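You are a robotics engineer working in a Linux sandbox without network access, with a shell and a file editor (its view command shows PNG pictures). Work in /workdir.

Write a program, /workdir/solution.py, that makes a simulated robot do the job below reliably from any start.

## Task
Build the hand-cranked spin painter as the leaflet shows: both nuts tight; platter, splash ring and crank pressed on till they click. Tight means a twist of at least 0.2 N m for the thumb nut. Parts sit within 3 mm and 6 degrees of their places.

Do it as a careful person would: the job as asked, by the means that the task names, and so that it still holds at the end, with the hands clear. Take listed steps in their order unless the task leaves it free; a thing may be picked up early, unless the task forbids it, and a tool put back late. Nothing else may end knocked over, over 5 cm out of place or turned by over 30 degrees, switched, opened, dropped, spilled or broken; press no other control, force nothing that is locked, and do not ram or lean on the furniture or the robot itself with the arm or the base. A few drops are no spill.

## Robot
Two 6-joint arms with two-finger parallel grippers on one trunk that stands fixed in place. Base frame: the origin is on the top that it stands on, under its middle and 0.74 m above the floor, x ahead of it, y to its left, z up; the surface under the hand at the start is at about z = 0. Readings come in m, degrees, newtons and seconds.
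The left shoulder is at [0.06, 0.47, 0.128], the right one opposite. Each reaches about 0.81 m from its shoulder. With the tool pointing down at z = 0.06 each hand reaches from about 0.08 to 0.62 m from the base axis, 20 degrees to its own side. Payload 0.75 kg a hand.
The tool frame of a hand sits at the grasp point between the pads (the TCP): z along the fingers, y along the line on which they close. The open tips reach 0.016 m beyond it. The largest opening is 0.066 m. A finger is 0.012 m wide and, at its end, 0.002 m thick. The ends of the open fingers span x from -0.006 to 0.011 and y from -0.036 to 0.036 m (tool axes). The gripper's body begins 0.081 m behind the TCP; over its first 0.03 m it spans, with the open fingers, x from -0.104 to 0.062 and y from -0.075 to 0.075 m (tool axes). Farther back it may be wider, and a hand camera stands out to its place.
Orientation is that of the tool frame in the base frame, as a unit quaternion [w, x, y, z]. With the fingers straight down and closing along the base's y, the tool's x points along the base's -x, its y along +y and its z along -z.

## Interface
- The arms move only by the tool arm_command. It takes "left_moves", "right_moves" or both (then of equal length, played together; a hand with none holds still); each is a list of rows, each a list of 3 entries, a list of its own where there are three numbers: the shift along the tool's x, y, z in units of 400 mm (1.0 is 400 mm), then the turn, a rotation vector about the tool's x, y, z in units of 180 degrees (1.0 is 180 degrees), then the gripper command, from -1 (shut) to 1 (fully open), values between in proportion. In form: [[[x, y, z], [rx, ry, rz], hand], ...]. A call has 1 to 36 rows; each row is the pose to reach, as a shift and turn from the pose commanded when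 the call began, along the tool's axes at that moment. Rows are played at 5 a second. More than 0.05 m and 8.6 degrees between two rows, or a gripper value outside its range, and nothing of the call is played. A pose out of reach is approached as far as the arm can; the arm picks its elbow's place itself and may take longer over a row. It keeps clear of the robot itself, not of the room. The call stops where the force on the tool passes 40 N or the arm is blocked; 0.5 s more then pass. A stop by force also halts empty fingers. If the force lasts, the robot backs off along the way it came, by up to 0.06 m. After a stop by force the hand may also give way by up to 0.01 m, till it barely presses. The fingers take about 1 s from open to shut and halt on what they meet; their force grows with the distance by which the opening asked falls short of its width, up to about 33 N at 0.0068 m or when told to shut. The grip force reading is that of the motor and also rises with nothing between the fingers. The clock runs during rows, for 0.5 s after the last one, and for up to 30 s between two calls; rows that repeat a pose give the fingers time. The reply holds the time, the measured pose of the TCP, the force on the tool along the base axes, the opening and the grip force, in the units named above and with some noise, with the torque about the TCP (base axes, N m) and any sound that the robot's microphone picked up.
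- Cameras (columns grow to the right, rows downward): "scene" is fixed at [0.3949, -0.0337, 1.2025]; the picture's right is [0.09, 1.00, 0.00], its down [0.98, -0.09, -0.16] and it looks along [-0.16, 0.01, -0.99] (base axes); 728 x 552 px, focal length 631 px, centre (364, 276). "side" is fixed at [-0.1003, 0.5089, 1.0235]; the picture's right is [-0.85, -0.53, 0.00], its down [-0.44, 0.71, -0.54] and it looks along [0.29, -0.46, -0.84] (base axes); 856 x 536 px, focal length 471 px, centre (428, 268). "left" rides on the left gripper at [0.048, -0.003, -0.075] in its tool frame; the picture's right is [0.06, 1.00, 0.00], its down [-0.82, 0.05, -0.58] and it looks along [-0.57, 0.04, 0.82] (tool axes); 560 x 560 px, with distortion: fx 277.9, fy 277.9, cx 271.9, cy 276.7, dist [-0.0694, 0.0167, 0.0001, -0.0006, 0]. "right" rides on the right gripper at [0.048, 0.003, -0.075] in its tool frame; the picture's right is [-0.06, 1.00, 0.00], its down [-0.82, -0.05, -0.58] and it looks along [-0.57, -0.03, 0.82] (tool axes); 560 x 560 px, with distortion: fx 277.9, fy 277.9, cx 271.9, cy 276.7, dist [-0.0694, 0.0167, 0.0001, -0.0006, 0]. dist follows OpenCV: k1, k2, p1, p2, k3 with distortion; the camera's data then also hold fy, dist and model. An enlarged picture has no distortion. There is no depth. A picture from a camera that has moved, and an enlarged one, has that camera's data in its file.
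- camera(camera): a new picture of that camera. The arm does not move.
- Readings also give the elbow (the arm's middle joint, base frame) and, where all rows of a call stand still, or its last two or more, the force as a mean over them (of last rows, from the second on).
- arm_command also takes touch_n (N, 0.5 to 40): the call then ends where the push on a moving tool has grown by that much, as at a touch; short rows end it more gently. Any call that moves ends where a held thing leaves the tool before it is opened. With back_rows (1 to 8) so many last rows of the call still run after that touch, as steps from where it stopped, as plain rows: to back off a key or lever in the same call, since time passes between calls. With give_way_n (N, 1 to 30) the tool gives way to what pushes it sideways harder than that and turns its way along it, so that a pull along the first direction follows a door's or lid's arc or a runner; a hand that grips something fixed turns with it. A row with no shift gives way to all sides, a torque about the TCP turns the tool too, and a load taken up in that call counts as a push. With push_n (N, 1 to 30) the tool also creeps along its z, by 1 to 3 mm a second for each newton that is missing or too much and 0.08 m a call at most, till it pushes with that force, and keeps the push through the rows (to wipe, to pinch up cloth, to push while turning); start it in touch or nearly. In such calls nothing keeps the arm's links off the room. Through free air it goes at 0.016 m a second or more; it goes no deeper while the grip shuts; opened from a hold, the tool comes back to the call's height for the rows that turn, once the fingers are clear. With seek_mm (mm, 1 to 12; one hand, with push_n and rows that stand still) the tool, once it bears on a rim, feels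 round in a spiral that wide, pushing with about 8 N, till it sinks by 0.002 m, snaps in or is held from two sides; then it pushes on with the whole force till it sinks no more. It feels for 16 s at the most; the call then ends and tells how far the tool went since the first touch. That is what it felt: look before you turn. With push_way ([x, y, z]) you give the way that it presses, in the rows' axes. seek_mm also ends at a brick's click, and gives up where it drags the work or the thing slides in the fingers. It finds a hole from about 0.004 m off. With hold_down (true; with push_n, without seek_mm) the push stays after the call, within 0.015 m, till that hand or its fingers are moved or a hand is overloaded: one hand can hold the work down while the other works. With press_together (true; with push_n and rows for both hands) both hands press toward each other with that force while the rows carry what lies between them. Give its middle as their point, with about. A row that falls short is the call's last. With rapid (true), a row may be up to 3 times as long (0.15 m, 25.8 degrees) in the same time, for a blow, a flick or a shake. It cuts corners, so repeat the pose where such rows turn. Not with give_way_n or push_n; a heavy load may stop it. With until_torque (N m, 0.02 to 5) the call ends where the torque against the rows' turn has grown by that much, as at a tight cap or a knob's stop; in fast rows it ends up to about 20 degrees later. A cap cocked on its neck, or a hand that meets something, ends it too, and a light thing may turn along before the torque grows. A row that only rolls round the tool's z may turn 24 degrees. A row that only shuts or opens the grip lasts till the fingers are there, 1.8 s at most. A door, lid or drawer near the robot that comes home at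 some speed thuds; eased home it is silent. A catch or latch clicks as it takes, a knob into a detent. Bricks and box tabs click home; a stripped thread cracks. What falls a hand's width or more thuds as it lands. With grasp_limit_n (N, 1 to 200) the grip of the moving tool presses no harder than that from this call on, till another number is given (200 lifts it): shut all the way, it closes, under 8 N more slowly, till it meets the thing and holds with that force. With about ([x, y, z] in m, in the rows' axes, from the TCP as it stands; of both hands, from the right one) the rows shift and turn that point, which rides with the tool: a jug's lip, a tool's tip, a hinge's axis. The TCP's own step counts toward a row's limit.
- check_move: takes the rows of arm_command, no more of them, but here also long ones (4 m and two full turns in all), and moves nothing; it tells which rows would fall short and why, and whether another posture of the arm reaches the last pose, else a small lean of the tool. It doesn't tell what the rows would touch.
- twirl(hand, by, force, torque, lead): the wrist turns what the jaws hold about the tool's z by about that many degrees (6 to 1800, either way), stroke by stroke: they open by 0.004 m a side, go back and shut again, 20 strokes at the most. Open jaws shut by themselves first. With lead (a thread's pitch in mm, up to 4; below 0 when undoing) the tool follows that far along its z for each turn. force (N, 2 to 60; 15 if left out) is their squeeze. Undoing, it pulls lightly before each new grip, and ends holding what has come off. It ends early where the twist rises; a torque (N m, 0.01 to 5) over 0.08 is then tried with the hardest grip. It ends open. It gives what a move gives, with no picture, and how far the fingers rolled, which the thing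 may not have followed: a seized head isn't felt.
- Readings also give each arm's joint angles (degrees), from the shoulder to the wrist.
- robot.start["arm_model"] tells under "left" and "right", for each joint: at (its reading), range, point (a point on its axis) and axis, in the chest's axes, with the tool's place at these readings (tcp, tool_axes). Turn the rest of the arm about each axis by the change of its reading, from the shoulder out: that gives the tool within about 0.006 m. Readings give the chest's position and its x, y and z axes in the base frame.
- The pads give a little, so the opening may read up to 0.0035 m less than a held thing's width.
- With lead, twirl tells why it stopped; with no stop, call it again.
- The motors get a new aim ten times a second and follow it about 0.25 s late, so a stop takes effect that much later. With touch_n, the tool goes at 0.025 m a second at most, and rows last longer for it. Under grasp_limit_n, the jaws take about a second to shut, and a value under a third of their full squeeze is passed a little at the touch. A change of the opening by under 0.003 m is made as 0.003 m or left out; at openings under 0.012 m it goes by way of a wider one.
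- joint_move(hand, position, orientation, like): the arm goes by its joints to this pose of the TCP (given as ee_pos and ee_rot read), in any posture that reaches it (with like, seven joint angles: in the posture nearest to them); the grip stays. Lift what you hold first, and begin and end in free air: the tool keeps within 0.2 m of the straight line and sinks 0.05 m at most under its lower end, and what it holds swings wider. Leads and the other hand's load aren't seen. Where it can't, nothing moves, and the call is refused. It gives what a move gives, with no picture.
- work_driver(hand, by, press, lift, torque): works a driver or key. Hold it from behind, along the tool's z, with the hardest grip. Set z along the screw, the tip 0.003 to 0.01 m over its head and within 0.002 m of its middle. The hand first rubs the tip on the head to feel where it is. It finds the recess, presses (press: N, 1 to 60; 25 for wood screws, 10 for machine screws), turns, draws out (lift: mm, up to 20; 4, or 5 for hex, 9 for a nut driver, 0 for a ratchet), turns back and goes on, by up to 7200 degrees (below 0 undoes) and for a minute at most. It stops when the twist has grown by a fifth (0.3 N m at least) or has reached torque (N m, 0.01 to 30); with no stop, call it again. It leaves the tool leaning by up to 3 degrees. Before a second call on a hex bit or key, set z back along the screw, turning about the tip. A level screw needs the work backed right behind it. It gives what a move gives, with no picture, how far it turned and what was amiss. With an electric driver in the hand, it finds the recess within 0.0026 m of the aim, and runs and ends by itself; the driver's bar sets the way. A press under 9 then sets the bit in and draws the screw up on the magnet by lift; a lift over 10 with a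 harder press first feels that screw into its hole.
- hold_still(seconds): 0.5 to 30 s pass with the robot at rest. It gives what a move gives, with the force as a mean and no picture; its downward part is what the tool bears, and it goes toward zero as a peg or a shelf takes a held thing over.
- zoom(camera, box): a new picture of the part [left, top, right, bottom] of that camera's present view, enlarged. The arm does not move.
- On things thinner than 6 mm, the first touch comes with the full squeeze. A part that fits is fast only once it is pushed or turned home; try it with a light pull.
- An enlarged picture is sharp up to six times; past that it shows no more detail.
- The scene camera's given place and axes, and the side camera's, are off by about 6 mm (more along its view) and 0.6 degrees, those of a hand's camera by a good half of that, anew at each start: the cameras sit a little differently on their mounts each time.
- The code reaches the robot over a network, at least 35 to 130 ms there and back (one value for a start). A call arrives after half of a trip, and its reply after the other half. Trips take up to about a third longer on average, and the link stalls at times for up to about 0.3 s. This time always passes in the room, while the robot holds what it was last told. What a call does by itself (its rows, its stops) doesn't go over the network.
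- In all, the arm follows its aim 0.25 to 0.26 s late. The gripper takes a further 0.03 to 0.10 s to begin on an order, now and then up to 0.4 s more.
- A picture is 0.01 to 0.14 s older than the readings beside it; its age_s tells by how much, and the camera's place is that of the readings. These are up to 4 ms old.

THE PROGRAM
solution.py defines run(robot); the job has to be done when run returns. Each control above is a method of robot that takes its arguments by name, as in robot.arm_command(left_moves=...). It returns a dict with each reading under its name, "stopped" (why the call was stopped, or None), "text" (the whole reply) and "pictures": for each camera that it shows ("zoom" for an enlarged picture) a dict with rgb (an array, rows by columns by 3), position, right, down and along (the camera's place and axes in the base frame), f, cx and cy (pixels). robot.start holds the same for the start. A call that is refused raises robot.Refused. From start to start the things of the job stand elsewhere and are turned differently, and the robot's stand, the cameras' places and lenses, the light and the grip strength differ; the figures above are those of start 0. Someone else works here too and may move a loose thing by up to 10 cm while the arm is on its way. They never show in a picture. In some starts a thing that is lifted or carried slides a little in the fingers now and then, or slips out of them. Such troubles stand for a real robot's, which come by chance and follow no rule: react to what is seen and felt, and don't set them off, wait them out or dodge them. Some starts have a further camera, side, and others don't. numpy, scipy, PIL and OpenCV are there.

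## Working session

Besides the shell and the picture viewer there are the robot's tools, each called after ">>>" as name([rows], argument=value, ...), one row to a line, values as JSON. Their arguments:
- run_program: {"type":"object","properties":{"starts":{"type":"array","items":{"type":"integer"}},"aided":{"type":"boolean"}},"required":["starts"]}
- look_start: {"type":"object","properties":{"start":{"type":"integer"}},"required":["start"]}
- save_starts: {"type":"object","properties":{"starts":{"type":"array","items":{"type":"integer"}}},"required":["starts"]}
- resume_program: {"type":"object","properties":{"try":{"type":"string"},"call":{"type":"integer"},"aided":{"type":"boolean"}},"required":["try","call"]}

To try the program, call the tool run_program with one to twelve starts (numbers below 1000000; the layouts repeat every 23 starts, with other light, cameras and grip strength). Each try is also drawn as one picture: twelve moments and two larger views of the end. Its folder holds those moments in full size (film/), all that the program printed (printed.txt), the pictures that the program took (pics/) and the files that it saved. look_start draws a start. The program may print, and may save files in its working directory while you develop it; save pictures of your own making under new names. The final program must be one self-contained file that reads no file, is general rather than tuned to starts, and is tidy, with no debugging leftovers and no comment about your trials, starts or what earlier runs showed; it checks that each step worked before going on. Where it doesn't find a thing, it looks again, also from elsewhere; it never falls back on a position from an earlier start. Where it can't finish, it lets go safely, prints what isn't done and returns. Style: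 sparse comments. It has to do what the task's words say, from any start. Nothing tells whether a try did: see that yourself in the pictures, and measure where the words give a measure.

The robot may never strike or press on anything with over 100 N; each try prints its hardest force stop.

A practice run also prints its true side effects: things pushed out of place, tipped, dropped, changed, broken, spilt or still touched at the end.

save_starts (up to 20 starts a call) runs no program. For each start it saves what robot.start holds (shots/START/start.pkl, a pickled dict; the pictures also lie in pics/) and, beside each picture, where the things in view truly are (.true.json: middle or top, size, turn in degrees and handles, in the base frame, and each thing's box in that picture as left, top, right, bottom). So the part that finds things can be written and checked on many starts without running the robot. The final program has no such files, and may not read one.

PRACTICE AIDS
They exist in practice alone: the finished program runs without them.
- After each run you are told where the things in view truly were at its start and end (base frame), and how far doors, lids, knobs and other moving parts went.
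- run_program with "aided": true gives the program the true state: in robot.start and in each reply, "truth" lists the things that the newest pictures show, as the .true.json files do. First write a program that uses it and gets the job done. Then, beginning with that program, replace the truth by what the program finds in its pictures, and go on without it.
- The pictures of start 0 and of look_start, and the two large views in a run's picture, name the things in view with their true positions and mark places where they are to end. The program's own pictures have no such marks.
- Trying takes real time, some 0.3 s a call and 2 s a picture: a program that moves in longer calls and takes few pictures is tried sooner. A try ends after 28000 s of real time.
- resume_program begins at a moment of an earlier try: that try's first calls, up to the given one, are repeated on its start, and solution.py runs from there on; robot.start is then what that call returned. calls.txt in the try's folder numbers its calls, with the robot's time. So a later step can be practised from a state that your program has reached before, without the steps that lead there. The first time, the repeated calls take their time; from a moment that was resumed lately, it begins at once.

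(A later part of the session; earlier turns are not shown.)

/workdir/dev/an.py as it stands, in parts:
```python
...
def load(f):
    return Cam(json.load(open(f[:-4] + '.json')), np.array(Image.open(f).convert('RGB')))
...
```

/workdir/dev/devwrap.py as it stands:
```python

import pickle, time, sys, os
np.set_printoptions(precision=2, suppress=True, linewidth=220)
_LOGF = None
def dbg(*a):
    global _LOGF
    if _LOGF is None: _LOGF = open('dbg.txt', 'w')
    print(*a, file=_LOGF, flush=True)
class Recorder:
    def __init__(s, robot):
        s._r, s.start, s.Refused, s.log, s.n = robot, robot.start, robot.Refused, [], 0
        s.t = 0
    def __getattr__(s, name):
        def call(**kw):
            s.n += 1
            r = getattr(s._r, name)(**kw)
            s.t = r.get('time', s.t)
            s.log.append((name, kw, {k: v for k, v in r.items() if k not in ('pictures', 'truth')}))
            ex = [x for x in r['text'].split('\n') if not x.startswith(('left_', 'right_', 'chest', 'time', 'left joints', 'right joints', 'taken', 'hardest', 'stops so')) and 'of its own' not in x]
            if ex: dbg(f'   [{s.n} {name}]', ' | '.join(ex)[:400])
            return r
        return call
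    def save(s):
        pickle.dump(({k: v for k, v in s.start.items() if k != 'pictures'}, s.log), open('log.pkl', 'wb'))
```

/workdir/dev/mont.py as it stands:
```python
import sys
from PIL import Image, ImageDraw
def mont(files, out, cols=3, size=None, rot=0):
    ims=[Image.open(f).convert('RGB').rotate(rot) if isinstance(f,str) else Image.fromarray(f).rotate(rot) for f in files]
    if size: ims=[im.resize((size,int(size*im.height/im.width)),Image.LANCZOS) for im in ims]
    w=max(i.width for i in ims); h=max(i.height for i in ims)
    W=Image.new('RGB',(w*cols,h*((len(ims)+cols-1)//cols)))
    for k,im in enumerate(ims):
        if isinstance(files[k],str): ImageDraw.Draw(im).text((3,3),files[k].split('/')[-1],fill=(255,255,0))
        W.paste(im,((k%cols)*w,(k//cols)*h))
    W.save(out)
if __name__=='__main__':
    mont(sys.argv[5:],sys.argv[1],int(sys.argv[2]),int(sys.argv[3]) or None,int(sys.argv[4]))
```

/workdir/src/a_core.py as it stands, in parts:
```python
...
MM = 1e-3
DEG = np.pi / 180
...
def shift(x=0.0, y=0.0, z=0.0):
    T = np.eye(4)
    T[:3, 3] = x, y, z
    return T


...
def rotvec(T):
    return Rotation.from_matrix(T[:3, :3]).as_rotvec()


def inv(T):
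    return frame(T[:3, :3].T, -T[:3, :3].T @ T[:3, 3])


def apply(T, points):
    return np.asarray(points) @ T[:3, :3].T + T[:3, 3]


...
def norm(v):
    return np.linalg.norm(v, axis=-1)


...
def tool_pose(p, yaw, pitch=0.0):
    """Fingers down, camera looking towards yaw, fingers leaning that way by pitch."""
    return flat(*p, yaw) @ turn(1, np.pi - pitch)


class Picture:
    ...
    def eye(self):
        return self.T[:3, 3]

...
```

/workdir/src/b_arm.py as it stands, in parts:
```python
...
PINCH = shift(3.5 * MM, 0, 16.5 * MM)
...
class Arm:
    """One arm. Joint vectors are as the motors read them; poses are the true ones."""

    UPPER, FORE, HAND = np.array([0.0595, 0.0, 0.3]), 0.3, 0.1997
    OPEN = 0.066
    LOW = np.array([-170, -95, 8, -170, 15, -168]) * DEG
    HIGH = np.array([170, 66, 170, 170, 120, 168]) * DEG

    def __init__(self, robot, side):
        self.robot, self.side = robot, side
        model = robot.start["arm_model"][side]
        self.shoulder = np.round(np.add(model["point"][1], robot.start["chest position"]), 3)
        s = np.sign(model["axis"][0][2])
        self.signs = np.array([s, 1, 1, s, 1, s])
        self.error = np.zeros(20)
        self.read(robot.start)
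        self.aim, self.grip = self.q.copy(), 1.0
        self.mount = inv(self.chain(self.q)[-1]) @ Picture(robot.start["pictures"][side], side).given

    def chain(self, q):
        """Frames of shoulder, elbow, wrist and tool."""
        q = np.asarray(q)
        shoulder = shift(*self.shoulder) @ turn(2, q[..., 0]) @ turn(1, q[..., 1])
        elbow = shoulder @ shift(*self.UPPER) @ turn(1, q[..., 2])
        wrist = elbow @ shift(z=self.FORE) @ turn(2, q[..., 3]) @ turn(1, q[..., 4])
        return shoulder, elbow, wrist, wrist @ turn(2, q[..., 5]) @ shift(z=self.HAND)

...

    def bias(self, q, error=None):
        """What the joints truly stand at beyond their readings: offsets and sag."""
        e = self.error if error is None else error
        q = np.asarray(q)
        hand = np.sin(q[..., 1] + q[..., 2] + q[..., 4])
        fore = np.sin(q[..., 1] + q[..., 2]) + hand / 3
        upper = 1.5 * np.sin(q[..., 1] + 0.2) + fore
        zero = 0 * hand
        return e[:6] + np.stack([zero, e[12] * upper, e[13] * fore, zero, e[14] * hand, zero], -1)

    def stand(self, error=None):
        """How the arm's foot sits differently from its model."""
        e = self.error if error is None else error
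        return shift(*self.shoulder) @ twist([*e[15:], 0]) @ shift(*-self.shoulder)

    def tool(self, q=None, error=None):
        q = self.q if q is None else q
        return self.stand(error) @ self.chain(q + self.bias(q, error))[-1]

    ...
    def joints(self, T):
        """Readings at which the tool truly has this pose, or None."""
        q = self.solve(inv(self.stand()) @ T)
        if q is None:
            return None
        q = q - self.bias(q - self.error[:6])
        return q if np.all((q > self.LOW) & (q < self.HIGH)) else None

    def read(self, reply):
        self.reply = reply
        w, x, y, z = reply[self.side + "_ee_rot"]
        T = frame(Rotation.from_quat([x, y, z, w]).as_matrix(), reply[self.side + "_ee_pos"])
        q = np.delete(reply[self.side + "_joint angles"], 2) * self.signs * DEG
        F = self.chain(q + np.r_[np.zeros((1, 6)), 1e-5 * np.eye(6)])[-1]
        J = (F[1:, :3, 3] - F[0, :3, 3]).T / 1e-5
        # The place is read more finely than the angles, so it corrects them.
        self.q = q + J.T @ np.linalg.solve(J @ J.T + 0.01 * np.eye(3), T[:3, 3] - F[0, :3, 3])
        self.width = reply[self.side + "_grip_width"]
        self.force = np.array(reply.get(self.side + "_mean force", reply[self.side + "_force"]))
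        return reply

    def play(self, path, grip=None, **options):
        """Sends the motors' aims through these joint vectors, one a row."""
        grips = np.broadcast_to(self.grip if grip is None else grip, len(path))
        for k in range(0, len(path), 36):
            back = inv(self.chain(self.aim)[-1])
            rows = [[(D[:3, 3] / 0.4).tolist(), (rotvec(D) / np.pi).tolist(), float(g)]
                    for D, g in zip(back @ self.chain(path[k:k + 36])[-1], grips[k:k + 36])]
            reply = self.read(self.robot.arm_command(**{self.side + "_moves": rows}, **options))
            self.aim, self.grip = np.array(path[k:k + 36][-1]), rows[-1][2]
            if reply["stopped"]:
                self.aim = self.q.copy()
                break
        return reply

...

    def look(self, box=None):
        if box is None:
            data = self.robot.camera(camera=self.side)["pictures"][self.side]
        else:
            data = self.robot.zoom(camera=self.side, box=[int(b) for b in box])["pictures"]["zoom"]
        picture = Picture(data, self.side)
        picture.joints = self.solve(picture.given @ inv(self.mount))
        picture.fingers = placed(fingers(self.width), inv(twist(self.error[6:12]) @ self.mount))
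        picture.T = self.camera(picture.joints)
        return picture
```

>>> run_program(starts=[1,3])

```text
start 1: the program ran to its end; ended at 101 s after 51 calls; force stops 0; side effects: none; picture: runs/010_start1/film.png
truly, at the start (base frame, m): spinner base middle [0.304, 0.041, 0.038], turned -91.0 degrees; axle collar middle [0.163, -0.239, 0.004], turned 23.0 degrees; axle collar middle [0.256, -0.245, 0.004], turned -104.0 degrees; axle collar middle [0.105, -0.321, 0.004], turned 96.0 degrees; large gear middle [0.373, -0.226, 0.026], turned -90.0 degrees; medium gear middle [0.446, -0.415, 0.013], turned 97.0 degrees; small gear middle [0.221, -0.163, 0.03], turned 21.0 degrees; bridge plate middle [0.411, 0.012, 0.02], turned -89.0 degrees; long spacer middle [0.126, -0.062, 0.018], turned 134.0 degrees; washer middle [0.492, 0.01, 0.014], turned -86.0 degrees; long spacer middle [0.28, -0.475, 0.018], turned 134.0 degrees; washer middle [0.496, -0.041, 0.014], turned -86.0 degrees; splash tub middle [0.272, 0.311, 0.028], turned -90.0 degrees; small blank canvas middle [0.142, 0.104, 0.009], turned 60.0 degrees; thumb nut middle [0.48, 0.084, 0.007], turned -100.0 degrees; thumb nut middle [0.162, 0.036, 0.007], turned -52.0 degrees
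truly, at the end (base frame, m): spinner base middle [0.304, 0.041, 0.038], turned -91.0 degrees; axle collar middle [0.163, -0.239, 0.004], turned 23.0 degrees; axle collar middle [0.256, -0.245, 0.004], turned -104.0 degrees; axle collar middle [0.105, -0.321, 0.004], turned 96.0 degrees; large gear middle [0.373, -0.226, 0.026], turned -90.0 degrees; medium gear middle [0.446, -0.415, 0.013], turned 97.0 degrees; small gear middle [0.221, -0.163, 0.03], turned 21.0 degrees; bridge plate middle [0.411, 0.012, 0.02], turned -89.0 degrees; long spacer middle [0.126, -0.062, 0.018], turned 134.0 degrees; washer middle [0.492, 0.01, 0.014], turned -86.0 degrees; long spacer middle [0.28, -0.475, 0.018], turned 134.0 degrees; washer middle [0.496, -0.041, 0.014], turned -86.0 degrees; splash tub middle [0.272, 0.311, 0.028], turned -90.0 degrees; small blank canvas middle [0.142, 0.104, 0.009], turned 60.0 degrees; thumb nut middle [0.48, 0.084, 0.007], turned -100.0 degrees; thumb nut middle [0.162, 0.036, 0.007], turned -52.0 degrees

start 3: the program ran to its end; ended at 103 s after 51 calls; force stops 0; side effects: none; picture: runs/010_start3/film.png
truly, at the start (base frame, m): spinner base middle [0.286, -0.021, 0.038], turned -86.0 degrees; axle collar middle [0.095, -0.028, 0.004], turned -151.0 degrees; axle collar middle [0.048, -0.274, 0.004], turned 37.0 degrees; axle collar middle [0.424, -0.422, 0.004], turned 44.0 degrees; large gear middle [0.464, -0.244, 0.026], turned 6.0 degrees; medium gear middle [0.203, -0.428, 0.013], turned -153.0 degrees; small gear middle [0.317, -0.322, 0.03], turned -19.0 degrees; bridge plate middle [0.414, 0.018, 0.02], turned -94.0 degrees; long spacer middle [0.252, -0.271, 0.018], turned 84.0 degrees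; washer middle [0.503, -0.095, 0.014], turned -101.0 degrees; long spacer middle [0.345, -0.252, 0.018], turned 57.0 degrees; washer middle [0.493, -0.146, 0.014], turned -101.0 degrees; splash tub middle [0.249, 0.232, 0.028], turned -90.0 degrees; small blank canvas middle [0.398, 0.429, 0.009], turned 12.0 degrees; thumb nut middle [0.572, 0.355, 0.007], turned 76.0 degrees; thumb nut middle [0.155, 0.103, 0.007], turned -72.0 degrees
truly, at the end (base frame, m): spinner base middle [0.286, -0.021, 0.038], turned -86.0 degrees; axle collar middle [0.095, -0.028, 0.004], turned -151.0 degrees; axle collar middle [0.048, -0.274, 0.004], turned 37.0 degrees; axle collar middle [0.424, -0.422, 0.004], turned 44.0 degrees; large gear middle [0.464, -0.244, 0.026], turned 6.0 degrees; medium gear middle [0.203, -0.428, 0.013], turned -153.0 degrees; small gear middle [0.317, -0.322, 0.03], turned -19.0 degrees; bridge plate middle [0.414, 0.018, 0.02], turned -94.0 degrees; long spacer middle [0.252, -0.271, 0.018], turned 84.0 degrees; washer middle [0.503, -0.095, 0.014], turned -101.0 degrees; long spacer middle [0.345, -0.252, 0.018], turned 57.0 degrees; washer middle [0.493, -0.146, 0.014], turned -101.0 degrees; splash tub middle [0.249, 0.232, 0.028], turned -90.0 degrees; small blank canvas middle [0.398, 0.429, 0.009], turned 12.0 degrees; thumb nut middle [0.572, 0.355, 0.007], turned 76.0 degrees; thumb nut middle [0.155, 0.103, 0.007], turned -72.0 degrees
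```

```bash
cd /workdir; cut -c1-700 runs/010_start1/dbg.txt | head -40; cat > dev/l1.py <<'E'
from lib import *
for run in sys.argv[1:]:
    rows=pickle.load(open(run+'/lag.pkl','rb')); q,w,lag,F=map(np.array,zip(*rows))
    hand=np.sin(q[:,1]+q[:,2]+q[:,4]); fore=np.sin(q[:,1]+q[:,2])+hand/3; upper=1.5*np.sin(q[:,1]+.2)+fore
    for j in range(6):
        m=np.abs(w[:,j])>3*DEG; s=np.sign(w[m,j]); g=[upper,upper,fore,hand,hand,hand][j][m]
        A=np.c_[np.ones(m.sum()),s,g,s*g] if j in(1,2,4) else np.c_[np.ones(m.sum()),s]
        c=np.linalg.lstsq(A,lag[m,j]/DEG,rcond=None)[0]; print(j+1,c,'rms',np.std(A@c-lag[m,j]/DEG).round(3),'g',g.min().round(2),g.max().round(2))
E
cd dev; python3 l1.py ../runs/010_start1 ../runs/010_start3
```

```text
sync [ 0.04 -0.68 -0.01 -0.09 -0.22  0.  ] 0.8
sync [ 0.02 -0.3  -0.    0.01 -0.1   0.  ] 1.7
   [4 check_move] right hand would fall short: row 1 (row 1: the arm would meet the robot's body; short by 0.03 m and 9.0 degrees; no clear posture reaches the last pose from here)
(0.07, -0.04, 0.02) 90 {'stopped': None, 'text': "right hand would fall short: row 1 (row 1: the arm would meet the robot's body; short by 0.03 m and 9.0 degrees; no clear posture reaches the last pose from here)", 'right hand would fall short': "row 1 (row 1: the arm would meet the robot's body; short by 0.03 m and 9.0 degrees; no clear posture reaches the last pose from here)"}
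   [5 check_move] every row is in reach
(0.07, -0.04, 0.02) 0 {'stopped': None, 'text': 'every row is in reach', 'every row is in reach': ''}
   [6 check_move] right hand would fall short: row 1 (row 1: the arm would meet the robot's body; short by 0.047 m and 29.0 degrees; no clear posture reaches the last pose from here; it does with the tool turned by [15.0, 0.0, 0.0] degrees about the base axes)
(0.07, -0.04, 0.02) 180 {'stopped': None, 'text': "right hand would fall short: row 1 (row 1: the arm would meet the robot's body; short by 0.047 m and 29.0 degrees; no clear posture reaches the last pose from here; it does with the tool turned by [15.0, 0.0, 0.0] degrees about the base axes)", 'right hand would fall short': "row 1 (row 1: the arm would meet the robot's body; short by 0.047 m and 29.0 degrees; no clear posture reaches the last pose from here; it does with the tool turned by [15.0, 0.0, 0.0] degrees about the base axes)"}
   [7 check_move] every row is in reach
(0.06, -0.33, 0.02) 90 {'stopped': None, 'text': 'every row is in reach', 'every row is in reach': ''}
   [8 check_move] right hand would fall short: row 1 (row 1: the arm would meet the robot's body; short by 0.041 m and 0.0 degrees; no clear posture reaches the last pose from here)
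(0.06, -0.33, 0.02) 0 {'stopped': None, 'text': "right hand would fall short: row 1 (row 1: the arm would meet the robot's body; short by 0.041 m and 0.0 degrees; no clear posture reaches the last pose from here)", 'right hand would fall short': "row 1 (row 1: the arm would meet the robot's body; short by 0.041 m and 0.0 degrees; no clear posture reaches the last pose from here)"}
   [9 check_move] right hand would fall short: row 1 (row 1: the arm would meet the robot's body; short by 0.038 m and 5.0 degrees; no clear posture reaches the last pose from here; it does with the tool turned by [-26.0, -15.0, 0.0] degrees about the base axes)
(0.06, -0.33, 0.02) -60 {'stopped': None, 'text': "right hand would fall short: row 1 (row 1: the arm would meet the robot's body; short by 0.038 m and 5.0 degrees; no clear posture reaches the last pose from here; it does with the tool turned by [-26.0, -15.0, 0.0] degrees about the base axes)", 'right hand would fall short': "row 1 (row 1: the arm would meet the robot's body; short by 0.038 m and 5.0 degrees; no clear posture reaches the last pose from here; it does with the tool turned by [-26.0, -15.0, 0.0] degrees about the base axes)"}
   [10 check_move] right hand would fall short: row 1 (row 1: the arm is stretched; short by 0.34 m and 81.0 degrees; no clear posture reaches the last pose from here)
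(0.3, 0.3, 0.02) 90 {'stopped': None, 'text': 'right hand would fall short: row 1 (row 1: the arm is stretched; short by 0.34 m and 81.0 degrees; no clear posture reaches the last pose from here)', 'right hand would fall short': 'row 1 (row 1: the arm is stretched; short by 0.34 m and 81.0 degrees; no clear posture reaches the last pose from here)'}
   [11 check_move] every row is in reach
(0.3, -0.3, 0.02) 90 {'stopped': None, 'text': 'every row is in reach', 'every row is in reach': ''}
   [27 arm_command] the right upper arm leant on something, up to 43 N | stopped in row 7 (right hand): the arm was blocked (upper arm on something outside); the commanded pose is now the measured one
1 [0.14 0.2 ] rms 0.175 g 0.61 2.05
2 [ 1.36  0.58 -1.34  0.09] rms 0.237 g 0.61 2.05
3 [ 3.67 -1.24 -3.24  1.4 ] rms 0.783 g 0.95 1.09
4 [-0.09  0.12] rms 0.281 g -0.15 0.31
5 [-0.23 -0.11  0.11  0.89] rms 0.346 g -0.15 0.29
6 [-0.01  0.28] rms 0.17 g -0.15 0.31
1 [0.56 0.23] rms 0.503 g 0.61 2.05
2 [ 2.08  1.38 -1.7  -0.42] rms 0.522 g 0.61 2.05
3 [ 6.21 -1.39 -5.68  1.54] rms 0.999 g 0.95 1.09
4 [0.42 0.12] rms 0.427 g -0.15 0.31
5 [-0.34 -0.11  0.22  1.23] rms 0.526 g -0.15 0.29
6 [-1.19  0.24] rms 1.14 g -0.15 0.31
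```

```bash
cd /workdir; grep -v check_move runs/010_start3/dbg.txt | grep -v "^(" | cut -c1-300; python3 -c "
import pickle,numpy as np
np.set_printoptions(precision=2,suppress=True,linewidth=200)
for r in ('1','3'):
  for k,(q,w,l,F) in enumerate(pickle.load(open(f'runs/010_start{r}/lag.pkl','rb'))[:26]): print(k+12,np.degrees(q).round(),np.sign(w).astype(int),np.degrees(l),F)
"
```

```text
sync [-0.   -0.31 -0.16 -0.   -0.04  0.  ] 0.9
sync [ 0.01 -0.32 -0.23  0.    0.07  0.  ] 1.7
   [27 arm_command] the right upper arm leant on something, up to 48 N | stopped in row 8 (right hand): the arm was blocked (upper arm on something outside); the commanded pose is now the measured one
   [28 arm_command] the right upper arm leant on something, up to 14 N
12 [ 72.  11.  90.   0.  79. -32.] [ 1 -1  1  1 -1 -1] [ 0.17 -1.49 -0.23  0.29 -0.05 -0.45] [2.1 6.4 0.7]
13 [66. 11. 88.  2. 90. 14.] [-1 -1 -1  1  1  1] [-0.23 -1.39 -0.89  0.05  0.05  0.18] [-0.4 -0.4 -2.6]
14 [ 55.  19.  75.   0.  85. -27.] [-1  1 -1 -1 -1 -1] [-0.12 -0.51 -0.94 -0.11 -0.13 -0.15] [-4.6 -5.9 -1.6]
15 [ 37.  -1. 102.   0.  79.  30.] [-1 -1  1  1 -1  1] [-0.29 -1.2  -0.15 -0.08 -0.16  0.28] [4.1 3.6 1.2]
16 [ 34.  10.  91.  24.  74. -79.] [-1  1 -1  1 -1 -1] [-0.17 -0.43 -1.04  0.24 -0.04 -0.13] [-5.3 -2.6 -1.9]
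17 [ 65.  11.  92. -23.  68.  71.] [ 1  1  1 -1 -1  1] [ 0.17 -0.54 -0.08 -0.24 -0.11  0.14] [0.2 0.  2. ]
18 [ 31.  -3. 104.   9.  72. -52.] [-1 -1  1  1  1 -1] [-0.25 -1.5   0.11  0.13 -0.1  -0.52] [4.7 3.6 0.7]
19 [33. 27. 63. -1. 99. -7.] [ 1  1 -1 -1  1  1] [ 0.29 -0.5  -0.92 -0.06  0.01  0.37] [-6.2 -4.3 -2.2]
20 [ 76.  11.  88. -18.  73.  66.] [ 1 -1  1 -1 -1  1] [ 0.12 -1.61  0.04 -0.42 -0.41  0.25] [2.3 7.5 1.6]
21 [ 63.  -0. 100. -18.  72.  68.] [-1 -1  1  1 -1  1] [-0.31 -1.46 -0.1   0.01 -0.36  0.1 ] [2.7 5.7 0.5]
22 [ 66.  22.  73.  -1.  88. -18.] [ 1  1 -1  1  1 -1] [ 0.29 -0.4  -1.07 -0.05  0.26 -0.21] [-2.7 -7.5 -2. ]
23 [ 66. -18. 115.   3.  76. -28.] [ 1 -1  1  1 -1 -1] [ 0.22 -1.06 -0.08  0.04 -0.11  0.08] [0.8 4.4 1.5]
24 [ 20. -19. 121.  17.  68. -58.] [-1 -1  1  1 -1 -1] [-0.36 -0.83 -0.17  0.41 -0.26 -0.37] [3.5 2.1 1.1]
25 [ 28. -18. 121.  22.  65. -63.] [ 1  1  1  1 -1 -1] [ 0.1  -0.19 -0.23  0.45 -0.33 -0.26] [-0.7 -0.2  1.3]
26 [ 56. -20. 117.  -4.  73.  21.] [ 1 -1 -1 -1  1  1] [ 0.35 -0.77 -0.92 -0.13 -0.07  0.28] [ 0.7 -1.5 -3. ]
27 [ 52. -30. 127.  13.  67. -39.] [-1 -1  1  1 -1 -1] [0. 0. 0. 0. 0. 0.] [-1.1 -1.6 -2.2]
28 [ 48.   0.  99. -13.  66.  45.] [-1  1 -1 -1 -1  1] [-0.24  0.21  0.31 -0.4  -0.74  0.09] [-3.9 -4.  -2.2]
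29 [ 68. -14. 119.  -1.  75.  39.] [ 1 -1  1  1  1 -1] [ 0.59 -0.3   0.7   0.3   0.24 -0.51] [2.3 3.1 0.7]
30 [39. 11. 87.  1. 83. 58.] [-1  1 -1  1  1  1] [ 0.43  0.12  0.3  -0.58 -0.24  0.52] [-4.5 -3.2 -2.5]
31 [ 37. -13. 114.  -2.  63.   8.] [-1 -1  1 -1 -1 -1] [-0.1  -0.58  0.9  -0.54 -0.41 -0.56] [2.8 3.2 1.5]
32 [ 49.   1.  98.   5.  64. -15.] [ 1  1 -1  1  1 -1] [ 0.41  0.18  0.27  0.08 -0.4  -0.42] [-3.5 -3.9 -2.1]
33 [ 56.  -1. 104.  -1.  77. -53.] [ 1 -1  1 -1  1 -1] [ 0.43 -0.77  1.29 -0.11 -0.32 -0.41] [3.  4.2 0.3]
34 [ 26. -16. 121.  12.  67. -57.] [-1 -1  1  1 -1 -1] [ 0.05 -0.26  0.72 -0.63 -0.44 -0.29] [3.5 1.8 1.1]
35 [ 47. -18. 120.   2.  72. -20.] [ 1 -1 -1 -1  1  1] [ 0.26 -0.16 -0.17 -0.22  0.11 -0.11] [ 0.9 -0.6 -3.1]
36 [69. 11. 84. -4. 81. 42.] [ 1  1 -1 -1  1  1] [ 0.44 -0.12  0.71  0.06 -0.61  0.14] [-1.7 -6.1 -2.1]
37 [ 36.  -5. 109.  -0.  75.  19.] [-1 -1  1  1 -1 -1] [-0.06 -0.43  0.78 -0.34 -0.11 -0.26] [3.6 3.  0.8]
12 [ 72.  11.  90.   0.  79. -32.] [ 1 -1  1  1 -1 -1] [ 0.19 -1.63  0.16  0.1  -0.24 -0.35] [ 2.1  4.6 -1.3]
13 [66. 11. 88.  2. 90. 14.] [-1 -1 -1  1  1  1] [-0.34 -1.42 -1.    0.14  0.16  0.38] [-0.8  0.3 -2.4]
14 [ 55.  19.  75.   0.  85. -27.] [-1  1 -1 -1 -1 -1] [-0.24 -0.58 -0.53  0.18 -0.34 -0.25] [-2.6 -3.5 -0.6]
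15 [ 37.  -1. 102.   0.  79.  30.] [-1 -1  1  1 -1  1] [-0.15 -1.39  0.08  0.04 -0.15  0.38] [4.2 2.5 0.9]
16 [ 34.  10.  91.  24.  74. -79.] [-1  1 -1  1 -1 -1] [-0.27 -0.44 -0.95  0.24  0.06 -0.03] [-4.4 -2.7 -1.5]
17 [ 65.  11.  92. -23.  68.  71.] [ 1  1  1 -1 -1  1] [ 0.26 -0.38 -0.21 -0.45 -0.31  0.44] [-0.4 -3.2  0.3]
18 [ 31.  -3. 104.   9.  72. -52.] [-1 -1  1  1  1 -1] [-0.15 -1.29 -0.12  0.03 -0.03  0.08] [4.  2.9 0.5]
19 [33. 27. 63. -1. 99. -7.] [ 1  1 -1 -1  1  1] [ 0.3  -0.44 -1.01  0.05  0.04  0.27] [-6.7 -4.6 -2.3]
20 [ 76.  11.  88. -18.  73.  66.] [ 1 -1  1 -1 -1  1] [ 0.26 -1.28 -0.49 -0.25 -0.09  0.25] [1.7 6.7 1.3]
21 [ 63.  -0. 100. -18.  72.  68.] [-1 -1  1  1 -1  1] [-0.23 -1.38  0.08 -0.09 -0.24  0.3 ] [1.7 5.  1.1]
22 [ 66.  22.  73.  -1.  88. -18.] [ 1  1 -1  1  1 -1] [ 0.37 -0.22 -1.18  0.08  0.17 -0.41] [-2.  -6.  -2.3]
23 [ 66. -18. 115.   3.  76. -28.] [ 1 -1  1  1 -1 -1] [-0.09 -0.7  -0.05  0.13 -0.26 -0.32] [1.1 4.4 0.7]
24 [ 20. -19. 121.  17.  68. -58.] [-1 -1  1  1 -1 -1] [-0.   -0.71  0.05  0.48 -0.56  0.13] [2.8 2.8 1.7]
25 [ 28. -18. 121.  22.  65. -63.] [ 1  1  1  1 -1 -1] [ 0.32 -0.07 -0.28  0.45 -0.71 -0.26] [-1.8 -0.7  0.5]
26 [ 56. -20. 117.  -4.  73.  21.] [ 1 -1 -1 -1  1  1] [ 0.58 -0.78 -1.05 -0.3  -0.08  0.78] [ 0.6 -0.4 -4.4]
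27 [ 52. -30. 127.  13.  67. -39.] [-1 -1  1  1 -1 -1] [0. 0. 0. 0. 0. 0.] [ 1.8  3.3 -0.6]
28 [ 48.   0.  99. -13.  66.  45.] [-1  1 -1 -1 -1  1] [ 0.43  0.16  0.71  0.28 -1.36 -1.51] [-3.3 -3.5 -2.2]
29 [ 68. -14. 119.  -1.  75.  39.] [ 1 -1  1  1  1 -1] [ 0.56 -1.13  1.76  0.78 -0.29 -3.01] [2.4 3.7 0.5]
30 [39. 11. 87.  1. 83. 58.] [-1  1 -1  1  1  1] [ 1.27  0.63 -0.38 -0.   -0.02 -1.18] [-2.6 -3.4 -1.8]
31 [ 37. -13. 114.  -2.  63.   8.] [-1 -1  1 -1 -1 -1] [ 0.08  0.08  0.81  0.75 -0.98 -3.16] [3.3 2.8 1.5]
32 [ 49.   1.  98.   5.  64. -15.] [ 1  1 -1  1  1 -1] [ 1.2   0.75 -0.    1.18 -0.44 -2.62] [-2.6 -3.4 -2.2]
33 [ 56.  -1. 104.  -1.  77. -53.] [ 1 -1  1 -1  1 -1] [ 0.93 -0.87  1.51  0.39 -0.36 -2.31] [3.4 4.  1.3]
34 [ 26. -16. 121.  12.  67. -57.] [-1 -1  1  1 -1 -1] [-0.36  0.9   0.07  0.57  0.15 -3.19] [2.9 2.2 1.3]
35 [ 47. -18. 120.   2.  72. -20.] [ 1 -1 -1 -1  1  1] [ 0.39  0.09 -0.02  0.71 -0.09 -2.51] [ 2.2  0.3 -2.5]
36 [69. 11. 84. -4. 81. 42.] [ 1  1 -1 -1  1  1] [ 1.11 -0.43  0.97  0.85 -0.54 -1.56] [-1.6 -4.9 -2.1]
37 [ 36.  -5. 109.  -0.  75.  19.] [-1 -1  1  1 -1 -1] [ 0.47 -0.14  0.58  0.28 -0.3  -2.16] [4.1 3.  1.2]
```

```bash
cd /workdir; python3 - <<'E'
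import re
s=open('src/a_core.py').read()
s=s.replace('''def apply(T, points):''','''def difference(goal, T):
    """Shift and turn from a pose to a goal, in the base's axes."""
    return np.r_[goal[:3, 3] - T[:3, 3], rotvec(goal @ inv(T))]


def apply(T, points):''')
open('src/a_core.py','w').write(s)
s=open('src/b_arm.py').read()
s=s.replace('''    HIGH = np.array([170, 66, 170, 170, 120, 168]) * DEG
''','''    HIGH = np.array([170, 66, 170, 170, 120, 168]) * DEG
    JITTER = np.array([0.03, 0.06, 0.1, 0.2, 0.05, 0.15]) * DEG
    TOLERANCE = np.array([0.3 * MM, 0.3 * MM, 1 * MM, 0.6 * DEG, 0.6 * DEG, 0.6 * DEG])
    PROBES = np.r_[np.zeros((1, 6)), 1e-5 * np.eye(6)]
    SUBSETS = np.array(list(itertools.product((False, True), repeat=6)))
''')
s=s.replace('''        self.aim, self.grip = self.q.copy(), 1.0
''','''        self.aim, self.grip, self.adrift = self.q.copy(), 1.0, True
        self.way, self.drag = np.ones(6, int), np.zeros((2, 6))
''')
old=s[s.index('    def bias('):s.index('    def stand(')]
s=s.replace(old,'''    @staticmethod
    def levers(q):
        """How gravity bears on shoulder, elbow and wrist."""
        hand = np.sin(q[..., 1] + q[..., 2] + q[..., 4])
        fore = np.sin(q[..., 1] + q[..., 2]) + hand / 3
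        return np.stack([0 * hand, 1.5 * np.sin(q[..., 1] + 0.2) + fore, fore, 0 * hand, hand, 0 * hand], -1)

    def bias(self, q, error=None):
        """What the joints truly stand at beyond their readings: offsets and sag."""
        e = self.error if error is None else error
        return e[:6] + self.levers(q) * (0, e[12], e[13], 0, e[14], 0)

    def lead(self, q, way):
        """How far the aims must be ahead of joints that are to move that way."""
        levers = self.levers(q)
        friction = (0.23, 0.13 + 0.22 * levers[1], 0.45, 0.2, 0.15, 0.25)
        return (way * friction - levers * (0, 0.6, 0.5, 0, 0.5, 0)) * DEG + self.drag[(way + 1) // 2, range(6)]

''')
s=s.replace("F = self.chain(q + np.r_[np.zeros((1, 6)), 1e-5 * np.eye(6)])[-1]","F = self.chain(q + self.PROBES)[-1]")
s=s.replace('''                self.aim = self.q.copy()
                break''','''                self.aim, self.adrift = self.q.copy(), True
                break''')
s=s.replace('''    def look(self''','''    def travel(self, waypoints, grip=None):
        if self.adrift:
            self.aim, self.adrift = self.q + self.lead(self.q, 0 * self.way), False
            T = self.chain(self.aim)[-1]
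            self.read(self.robot.joint_move(hand=self.side, position=T[:3, 3].tolist(),
                                            orientation=np.roll(Rotation.from_matrix(T[:3, :3]).as_quat(), 1).tolist()))
        self.drag[:], aims = 0, []
        for last, q in zip([self.q, *waypoints], waypoints):
            self.way = np.where(q > last, 1, -1)
            aims.append(q + self.lead(q, self.way))
        return self.play(self.rows(aims), grip)

    def step(self, goal, at, learn=True, rows=1, **options):
        """Moves a frame that rides with the tool towards a goal, by those joints that are likely to help."""
        F = self.tool(self.q + self.PROBES) @ at
        J = np.array([difference(G, F[0]) for G in F[1:]]).T / 1e-5 / self.TOLERANCE[:, None]
        wanted = difference(goal, F[0]) / self.TOLERANCE
        moves = np.linalg.pinv(J * self.SUBSETS[:, None], rcond=1e-6) @ wanted
        ways = np.where(self.SUBSETS, np.where(moves > 0, 1, -1), self.way)
        doubt = self.SUBSETS * self.JITTER * norm(J.T) * np.where(ways == self.way, 1, 1.5)
        best = (norm(moves @ J.T - wanted) ** 2 + norm(doubt) ** 2).argmin()
        moving, self.way = self.SUBSETS[best], ways[best]
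        if moving.any():
            q = self.q + moves[best]
            aim = np.where(moving, q + self.lead(q, self.way), self.aim)
            self.play(self.rows([aim], step=0.035 / rows), **options)
            if learn:
                self.drag[(self.way + 1) // 2, range(6)] += moving * np.clip(q - self.q, -0.3 * DEG, 0.3 * DEG)
        return moving.any()

    def look(self''')
open('src/b_arm.py','w').write(s)
E
cat > dev/e9.py <<'E'
def run(robot):
    robot = Recorder(robot)
    arm = Arm(robot, 'right'); L = Arm(robot, 'left'); L.travel([L.joints(tool_pose((0.36, 0.45, 0.24), 0))])
    rng = np.random.default_rng(1); out = []
    for k in range(8):
        r_, a_ = rng.uniform(0.38, 0.57), rng.uniform(50, 70) * DEG
        T = tool_pose((0.06 + r_ * np.cos(a_), -0.47 + r_ * np.sin(a_), 0.13), rng.uniform(0, 110) * DEG, rng.choice([0, 0, 15]) * DEG)
        q = arm.joints(shift(z=0.03) @ T)
        if q is None: continue
        arm.travel([arm.joints(shift(z=0.04) @ T) if arm.joints(shift(z=0.04) @ T) is not None else q, q]); dbg('goal', q / DEG, (q - arm.q) / DEG)
        for h in (20, 12, 8, 8, 8, 5, 3, 2, 2, 2, 2, 0, -2, -4):
            G = shift(z=h * MM) @ T @ PINCH; q0 = arm.q.copy(); a0 = arm.aim.copy()
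            m = arm.step(G, PINCH); d = difference(G, arm.tool() @ PINCH)
            dbg('  %3d' % h, m, d[:3] / MM, d[3:] / DEG, 'aim', (arm.aim - a0) / DEG, 'dq', (arm.q - q0) / DEG)
            out.append((k, h, norm(d[:2]) / MM, d[2] / MM, norm(d[3:]) / DEG))
    o = np.array(out).reshape(-1, 14, 5); dbg('xy', o[:, :, 2], 'z', o[:, :, 3], 'rot', o[:, :, 4], sep='\n') if 0 else [dbg(o[:, :, i]) for i in (2, 3, 4)]
    robot.save()
E
cat src/*.py dev/devwrap.py dev/e9.py > solution.py
```

```text
(no output)
```

>>> run_program(starts=[1])

```text
start 1: the program ran to its end; ended at 119 s after 122 calls; force stops 0; side effects: none; picture: runs/011_start1/film.png
truly, at the start (base frame, m): spinner base middle [0.304, 0.041, 0.038], turned -91.0 degrees; axle collar middle [0.163, -0.239, 0.004], turned 23.0 degrees; axle collar middle [0.256, -0.245, 0.004], turned -104.0 degrees; axle collar middle [0.105, -0.321, 0.004], turned 96.0 degrees; large gear middle [0.373, -0.226, 0.026], turned -90.0 degrees; medium gear middle [0.446, -0.415, 0.013], turned 97.0 degrees; small gear middle [0.221, -0.163, 0.03], turned 21.0 degrees; bridge plate middle [0.411, 0.012, 0.02], turned -89.0 degrees; long spacer middle [0.126, -0.062, 0.018], turned 134.0 degrees; washer middle [0.492, 0.01, 0.014], turned -86.0 degrees; long spacer middle [0.28, -0.475, 0.018], turned 134.0 degrees; washer middle [0.496, -0.041, 0.014], turned -86.0 degrees; splash tub middle [0.272, 0.311, 0.028], turned -90.0 degrees; small blank canvas middle [0.142, 0.104, 0.009], turned 60.0 degrees; thumb nut middle [0.48, 0.084, 0.007], turned -100.0 degrees; thumb nut middle [0.162, 0.036, 0.007], turned -52.0 degrees
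truly, at the end (base frame, m): spinner base middle [0.304, 0.041, 0.038], turned -91.0 degrees; axle collar middle [0.163, -0.239, 0.004], turned 23.0 degrees; axle collar middle [0.256, -0.245, 0.004], turned -104.0 degrees; axle collar middle [0.105, -0.321, 0.004], turned 96.0 degrees; large gear middle [0.373, -0.226, 0.026], turned -90.0 degrees; medium gear middle [0.446, -0.415, 0.013], turned 97.0 degrees; small gear middle [0.221, -0.163, 0.03], turned 21.0 degrees; bridge plate middle [0.411, 0.012, 0.02], turned -89.0 degrees; long spacer middle [0.126, -0.062, 0.018], turned 134.0 degrees; washer middle [0.492, 0.01, 0.014], turned -86.0 degrees; long spacer middle [0.28, -0.475, 0.018], turned 134.0 degrees; washer middle [0.496, -0.041, 0.014], turned -86.0 degrees; splash tub middle [0.272, 0.311, 0.028], turned -90.0 degrees; small blank canvas middle [0.142, 0.104, 0.009], turned 60.0 degrees; thumb nut middle [0.48, 0.084, 0.007], turned -100.0 degrees; thumb nut middle [0.162, 0.036, 0.007], turned -52.0 degrees
```

```bash
cd /workdir; head -45 runs/011_start1/dbg.txt; tail -24 runs/011_start1/dbg.txt
```

```text
goal [ 74.3   18.36  79.51 -13.23  74.55  61.14] [ 0.24 -0.94 -0.2  -0.01  0.24  0.14]
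   20 True [-1.17  0.75 -0.29] [ 0.96 -0.2   0.1 ] aim [0.45 1.03 0.   0.   0.   0.22] dq [ 0.11 -0.02  0.19 -0.1  -0.1   0.2 ]
   12 True [1.2  0.13 1.59] [ 0.07 -0.12  0.17] aim [ 0.08 -1.52  2.61  0.   -3.09  0.61] dq [ 0.24 -0.27  2.37 -0.09 -2.84  1.  ]
    8 True [0.65 0.89 0.61] [ 0.41 -0.3   0.21] aim [-0.56  1.54  0.    0.   -0.16 -0.49] dq [-0.13  0.27  0.14  0.09 -0.06 -0.1 ]
    8 True [-0.33  0.58  0.99] [ 0.39 -0.31 -0.26] aim [-0.06  0.    0.    0.   -0.29 -0.18] dq [-0.14  0.04  0.01  0.09 -0.21 -0.6 ]
    8 True [-0.38  0.03 -0.01] [ 0.2  -0.17 -0.35] aim [ 0.39 -1.36  0.    0.   -0.11  0.41] dq [ 0.04 -0.1  -0.01 -0.08 -0.11  0.  ]
    5 True [-0.54 -1.04 -2.2 ] [-0.18 -0.25  0.21] aim [0.04 1.64 0.   0.   0.   0.42] dq [-0.03  0.08  0.04  0.08 -0.34  0.6 ]
    3 True [-0.    0.34  0.41] [ 0.62 -0.47  0.25] aim [0.04 0.46 0.   0.   0.35 0.  ] dq [0.02 0.48 0.08 0.02 0.27 0.  ]
    2 True [-0.39 -1.1   1.8 ] [ 0.48 -0.48  0.36] aim [ 0.    0.    0.    0.   -0.52  0.  ] dq [-0.01  0.31 -0.01 -0.   -0.41  0.2 ]
    2 True [0.32 0.43 0.59] [ 0.8  -0.54  0.24] aim [ 0.   -1.49  0.    0.    0.42 -0.46] dq [ 0.04 -0.16 -0.01  0.02  0.47 -0.2 ]
    2 True [ 0.31  0.5  -0.59] [ 0.66 -0.49  0.23] aim [ 0.   -0.09  0.    0.   -0.09  0.  ] dq [-0.   -0.16  0.04 -0.01 -0.02  0.  ]
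    2 True [ 0.49 -0.23 -1.3 ] [ 0.47 -0.44  0.07] aim [ 0.    0.    0.    0.   -0.16  0.  ] dq [ 0.04 -0.07 -0.02  0.01 -0.13 -0.1 ]
    0 True [-0.28 -0.56 -0.48] [ 0.51 -0.55  0.04] aim [-0.44  1.86  0.    0.    0.    0.  ] dq [-0.13  0.26  0.13  0.09 -0.36 -0.1 ]
   -2 True [-1.03 -1.12  0.72] [ 0.72 -0.42 -0.06] aim [ 0.    0.25  0.    0.   -0.13  0.  ] dq [ 0.    0.39  0.04 -0.19 -0.27  0.  ]
   -4 True [-0.7   0.27  1.01] [-0.02 -0.17 -0.  ] aim [ 0.   -2.43  2.16  0.   -2.3   0.67] dq [ 0.01 -0.69  1.59 -0.2  -1.61  0.5 ]
goal [ 54.44   8.53  93.58   9.72  66.06 -39.64] [ 0.1  -0.17 -0.41 -0.1   0.46  0.26]
   20 True [ 0.62  1.12 -1.38] [ 0.8  -0.74 -0.09] aim [0.43 1.   0.   0.   0.   0.  ] dq [-0.    0.66  0.01  0.1   0.32  0.  ]
   12 True [0.23 0.11 1.2 ] [ 0.34  0.06 -0.09] aim [ 0.12  0.    2.38  0.   -3.07 -0.56] dq [ 0.24  0.15  1.96 -0.22 -2.95 -0.2 ]
    8 True [ 0.47  0.03 -0.01] [ 0.43 -0.08 -0.11] aim [ 0.    0.5   0.    0.   -0.07  0.  ] dq [ 0.    0.23  0.23  0.1  -0.29 -0.1 ]
    8 True [ 0.48 -0.24  0.81] [ 0.5  -0.11 -0.22] aim [ 0.    0.    0.    0.   -0.09  0.  ] dq [ 0.02  0.14 -0.04  0.01 -0.   -0.1 ]
    8 True [0.8  0.9  1.22] [ 0.71 -0.3  -0.19] aim [-0.47 -1.22  0.    0.    0.    0.  ] dq [-0.07 -0.01  0.05  0.01  0.24  0.  ]
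    5 True [-0.95 -0.18 -0.6 ] [ 0.43  0.   -0.13] aim [ 0.    1.59  0.    0.   -0.1   0.  ] dq [-0.07  0.14  0.09 -0.03 -0.63 -0.1 ]
    3 True [0.43 1.08 3.11] [ 1.33 -0.68 -0.22] aim [0.43 0.29 0.   0.   0.02 0.  ] dq [0.03 0.69 0.02 0.01 0.42 0.  ]
    2 True [1.36 1.92 1.52] [ 1.49 -0.82 -0.29] aim [ 0.05 -1.34  0.    0.    0.1   0.  ] dq [ 0.02 -0.11  0.01  0.01  0.32  0.  ]
    2 True [ 0.65 -0.29 -1.81] [ 0.7  -0.36 -0.15] aim [ 0.   -0.19  0.    0.   -0.31  0.  ] dq [ 0.07 -0.36 -0.03  0.09 -0.54  0.1 ]
    2 True [-0.23 -0.06  0.22] [0.12 0.26 0.08] aim [ 0.   -0.54  1.6   0.   -1.78  0.  ] dq [-0.01 -0.38  1.03 -0.1  -1.51  0.  ]
    2 False [-0.23 -0.06  0.22] [0.12 0.26 0.08] aim [0. 0. 0. 0. 0. 0.] dq [0. 0. 0. 0. 0. 0.]
    0 True [0.27 0.34 1.41] [ 0.17  0.25 -0.21] aim [0.   1.55 0.   0.   0.   0.  ] dq [ 0.    0.13  0.45  0.1  -0.48 -0.4 ]
   -2 True [-0.88 -0.28  1.1 ] [ 0.14  0.42 -0.16] aim [ 0.    0.09  0.    0.   -0.6   0.25] dq [-0.01  0.22  0.03 -0.11 -0.39  0.  ]
   -4 True [-0.26 -0.41  0.51] [0.34 0.17 0.39] aim [0.12 0.09 0.   0.   0.17 0.31] dq [ 0.1   0.17  0.01 -0.06  0.02  0.7 ]
goal [ 66.81  15.3   84.06 -13.95  74.34  66.81] [ 0.23  0.33 -0.22 -0.14  0.14  0.21]
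   20 True [-0.6   1.07 -1.5 ] [-0.15 -0.12  0.2 ] aim [ 0.35  0.32  1.44  0.   -1.72  0.25] dq [ 0.03  0.44  1.24 -0.08 -1.49  0.6 ]
   12 True [-0.49  0.01  0.29] [ 0.5  -0.44  0.01] aim [ 0.12  1.16  0.    0.   -0.15  0.  ] dq [ 0.04  1.02  0.34  0.01 -0.66  0.  ]
    8 True [ 1.3  -0.45  1.39] [ 0.38 -0.34 -0.44] aim [ 0.   -1.68  1.58  0.   -1.73  0.33] dq [ 0.24 -0.    1.02 -0.12 -1.18  0.1 ]
    8 True [1.33 0.49 0.49] [-0.03 -0.17  0.15] aim [-0.56 -0.16  0.    0.   -0.01  0.31] dq [-0.02 -0.41  0.47 -0.1  -0.35  0.7 ]
    8 True [0.74 0.83 0.6 ] [-0.02 -0.16  0.12] aim [-0.14  0.    0.    0.   -0.29 -0.48] dq [-0.09 -0.01  0.03 -0.   -0.04 -0.1 ]
    5 True [-0.79  0.29  2.6 ] [ 0.16 -0.47  0.15] aim [-0.06  1.73  0.    0.   -0.3   0.  ] dq [-0.26  0.62  0.01  0.22 -0.4  -0.2 ]
    3 True [ 0.84 -1.17  0.72] [ 0.16 -0.25 -0.29] aim [0.74 0.   0.   0.   0.   0.  ] dq [ 0.35  0.02  0.03 -0.22 -0.14  0.  ]
    2 True [ 0.51 -0.41 -0.18] [ 0.25 -0.48 -0.23] aim [-0.54  0.    0.    0.    0.28  0.  ] dq [-0.16  0.01 -0.04  0.21  0.16 -0.2 ]
    2 True [ 0.22 -0.21 -0.08] [ 0.27 -0.47 -0.2 ] aim [-0.08  0.    0.    0.    0.    0.  ] dq [-0.04  0.01  0.01 -0.01  0.    0.  ]
    2 True [-0.88  0.42  0.01] [ 0.32 -0.48 -0.22] aim [-0.04  0.    0.    0.    0.    0.  ] dq [-0.16  0.01  0.    0.01 -0.01 -0.2 ]
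    2 True [-0.66  0.98  0.11] [ 0.49 -0.54 -0.19] aim [0.41 0.   0.   0.   0.   0.27] dq [ 0.    0.01 -0.02  0.    0.18  0.  ]
    0 True [-0.14  1.01 -0.7 ] [ 0.63 -0.61 -0.15] aim [ 0.12  0.29  0.    0.   -0.24  0.36] dq [ 0.06  0.12  0.04 -0.01  0.02  0.1 ]
   -2 True [0.34 0.19 1.81] [ 0.8  -0.89  0.49] aim [ 0.06  0.32  0.    0.   -0.25  0.36] dq [ 0.04  0.59 -0.04  0.11 -0.13  0.7 ]
   -4 True [ 0.62 -1.27 -0.59] [ 0.65 -0.53  0.13] aim [ 0.    0.    0.    0.   -0.1  -1.11] dq [ 0.22 -0.02  0.01 -0.29 -0.28  0.  ]
[[1.39 1.2  1.1  0.67 0.38 1.17 0.34 1.16 0.53 0.59 0.54 0.62 1.52 0.75]
 [1.28 0.26 0.47 0.54 1.2  0.97 1.16 2.35 0.71 0.24 0.24 0.43 0.93 0.49]
 [1.23 0.49 1.37 1.41 1.11 0.84 1.44 0.65 0.3  0.98 1.18 1.02 0.39 1.42]
 [0.82 0.86 1.29 2.18 0.34 0.36 0.99 0.63 1.76 0.86 0.32 1.92 0.87 0.46]
 [0.36 0.85 0.26 0.28 0.38 1.23 1.05 1.11 1.16 1.48 0.87 0.34 0.76 0.51]
 [1.43 0.48 0.86 1.08 1.3  0.63 0.17 1.29 0.33 0.78 0.72 0.43 0.66 0.71]
 [0.86 0.81 0.68 0.18 0.48 0.09 0.22 0.42 0.36 0.59 1.14 0.78 0.85 1.  ]
 [1.53 0.65 0.83 0.5  0.32 2.98 0.29 0.93 1.01 0.42 0.31 1.02 1.15 1.07]]
[[-0.29  1.59  0.61  0.99 -0.01 -2.2   0.41  1.8   0.59 -0.59 -1.3  -0.48  0.72  1.01]
 [-1.38  1.2  -0.01  0.81  1.22 -0.6   3.11  1.52 -1.81  0.22  0.22  1.41  1.1   0.51]
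 [-1.5   0.29  1.39  0.49  0.6   2.6   0.72 -0.18 -0.08  0.01  0.11 -0.7   1.81 -0.59]
 [-0.9  -0.92  2.12  2.42 -1.48 -0.49  0.39  0.68  0.99  0.7   0.11 -0.3   0.71  0.9 ]
 [-0.51  0.72  0.67  1.1   0.37 -0.42  2.42 -0.63 -1.82 -0.75  0.36 -0.26  0.21 -1.29]
 [ 0.41 -0.84  0.07  2.96  2.16  0.27 -1.01  1.41 -2.01 -0.33 -0.16 -0.37  1.67 -0.03]
 [-0.9  -0.39  0.72  1.41  1.   -1.11  0.83  0.12  0.31  0.71 -0.39 -1.6   1.18  1.89]
 [-1.4   2.   -2.    0.    0.2   2.8   0.5   0.2   0.1  -0.2  -0.49 -1.6   1.3   1.91]]
[[0.98 0.22 0.55 0.56 0.43 0.37 0.82 0.77 0.99 0.86 0.65 0.75 0.84 0.18]
 [1.09 0.36 0.45 0.56 0.8  0.45 1.51 1.73 0.8  0.3  0.3  0.36 0.47 0.55]
 [0.28 0.67 0.67 0.23 0.2  0.52 0.41 0.59 0.58 0.62 0.75 0.89 1.29 0.85]
 [0.33 0.37 1.37 1.75 0.74 0.15 0.42 0.49 1.02 0.73 0.47 0.22 0.53 1.05]
 [0.26 1.14 0.49 0.47 0.38 0.64 1.17 0.82 0.34 0.93 0.97 0.93 0.35 0.33]
 [0.23 0.61 0.83 0.69 0.69 0.46 0.71 1.38 0.63 0.87 0.96 0.91 0.63 0.17]
 [0.23 0.36 0.8  0.63 0.65 0.5  0.91 0.84 0.85 1.07 1.04 0.8  0.77 0.7 ]
 [0.3  0.91 0.56 0.83 0.88 2.2  0.67 0.56 0.56 0.42 0.38 0.19 0.45 0.71]]
```

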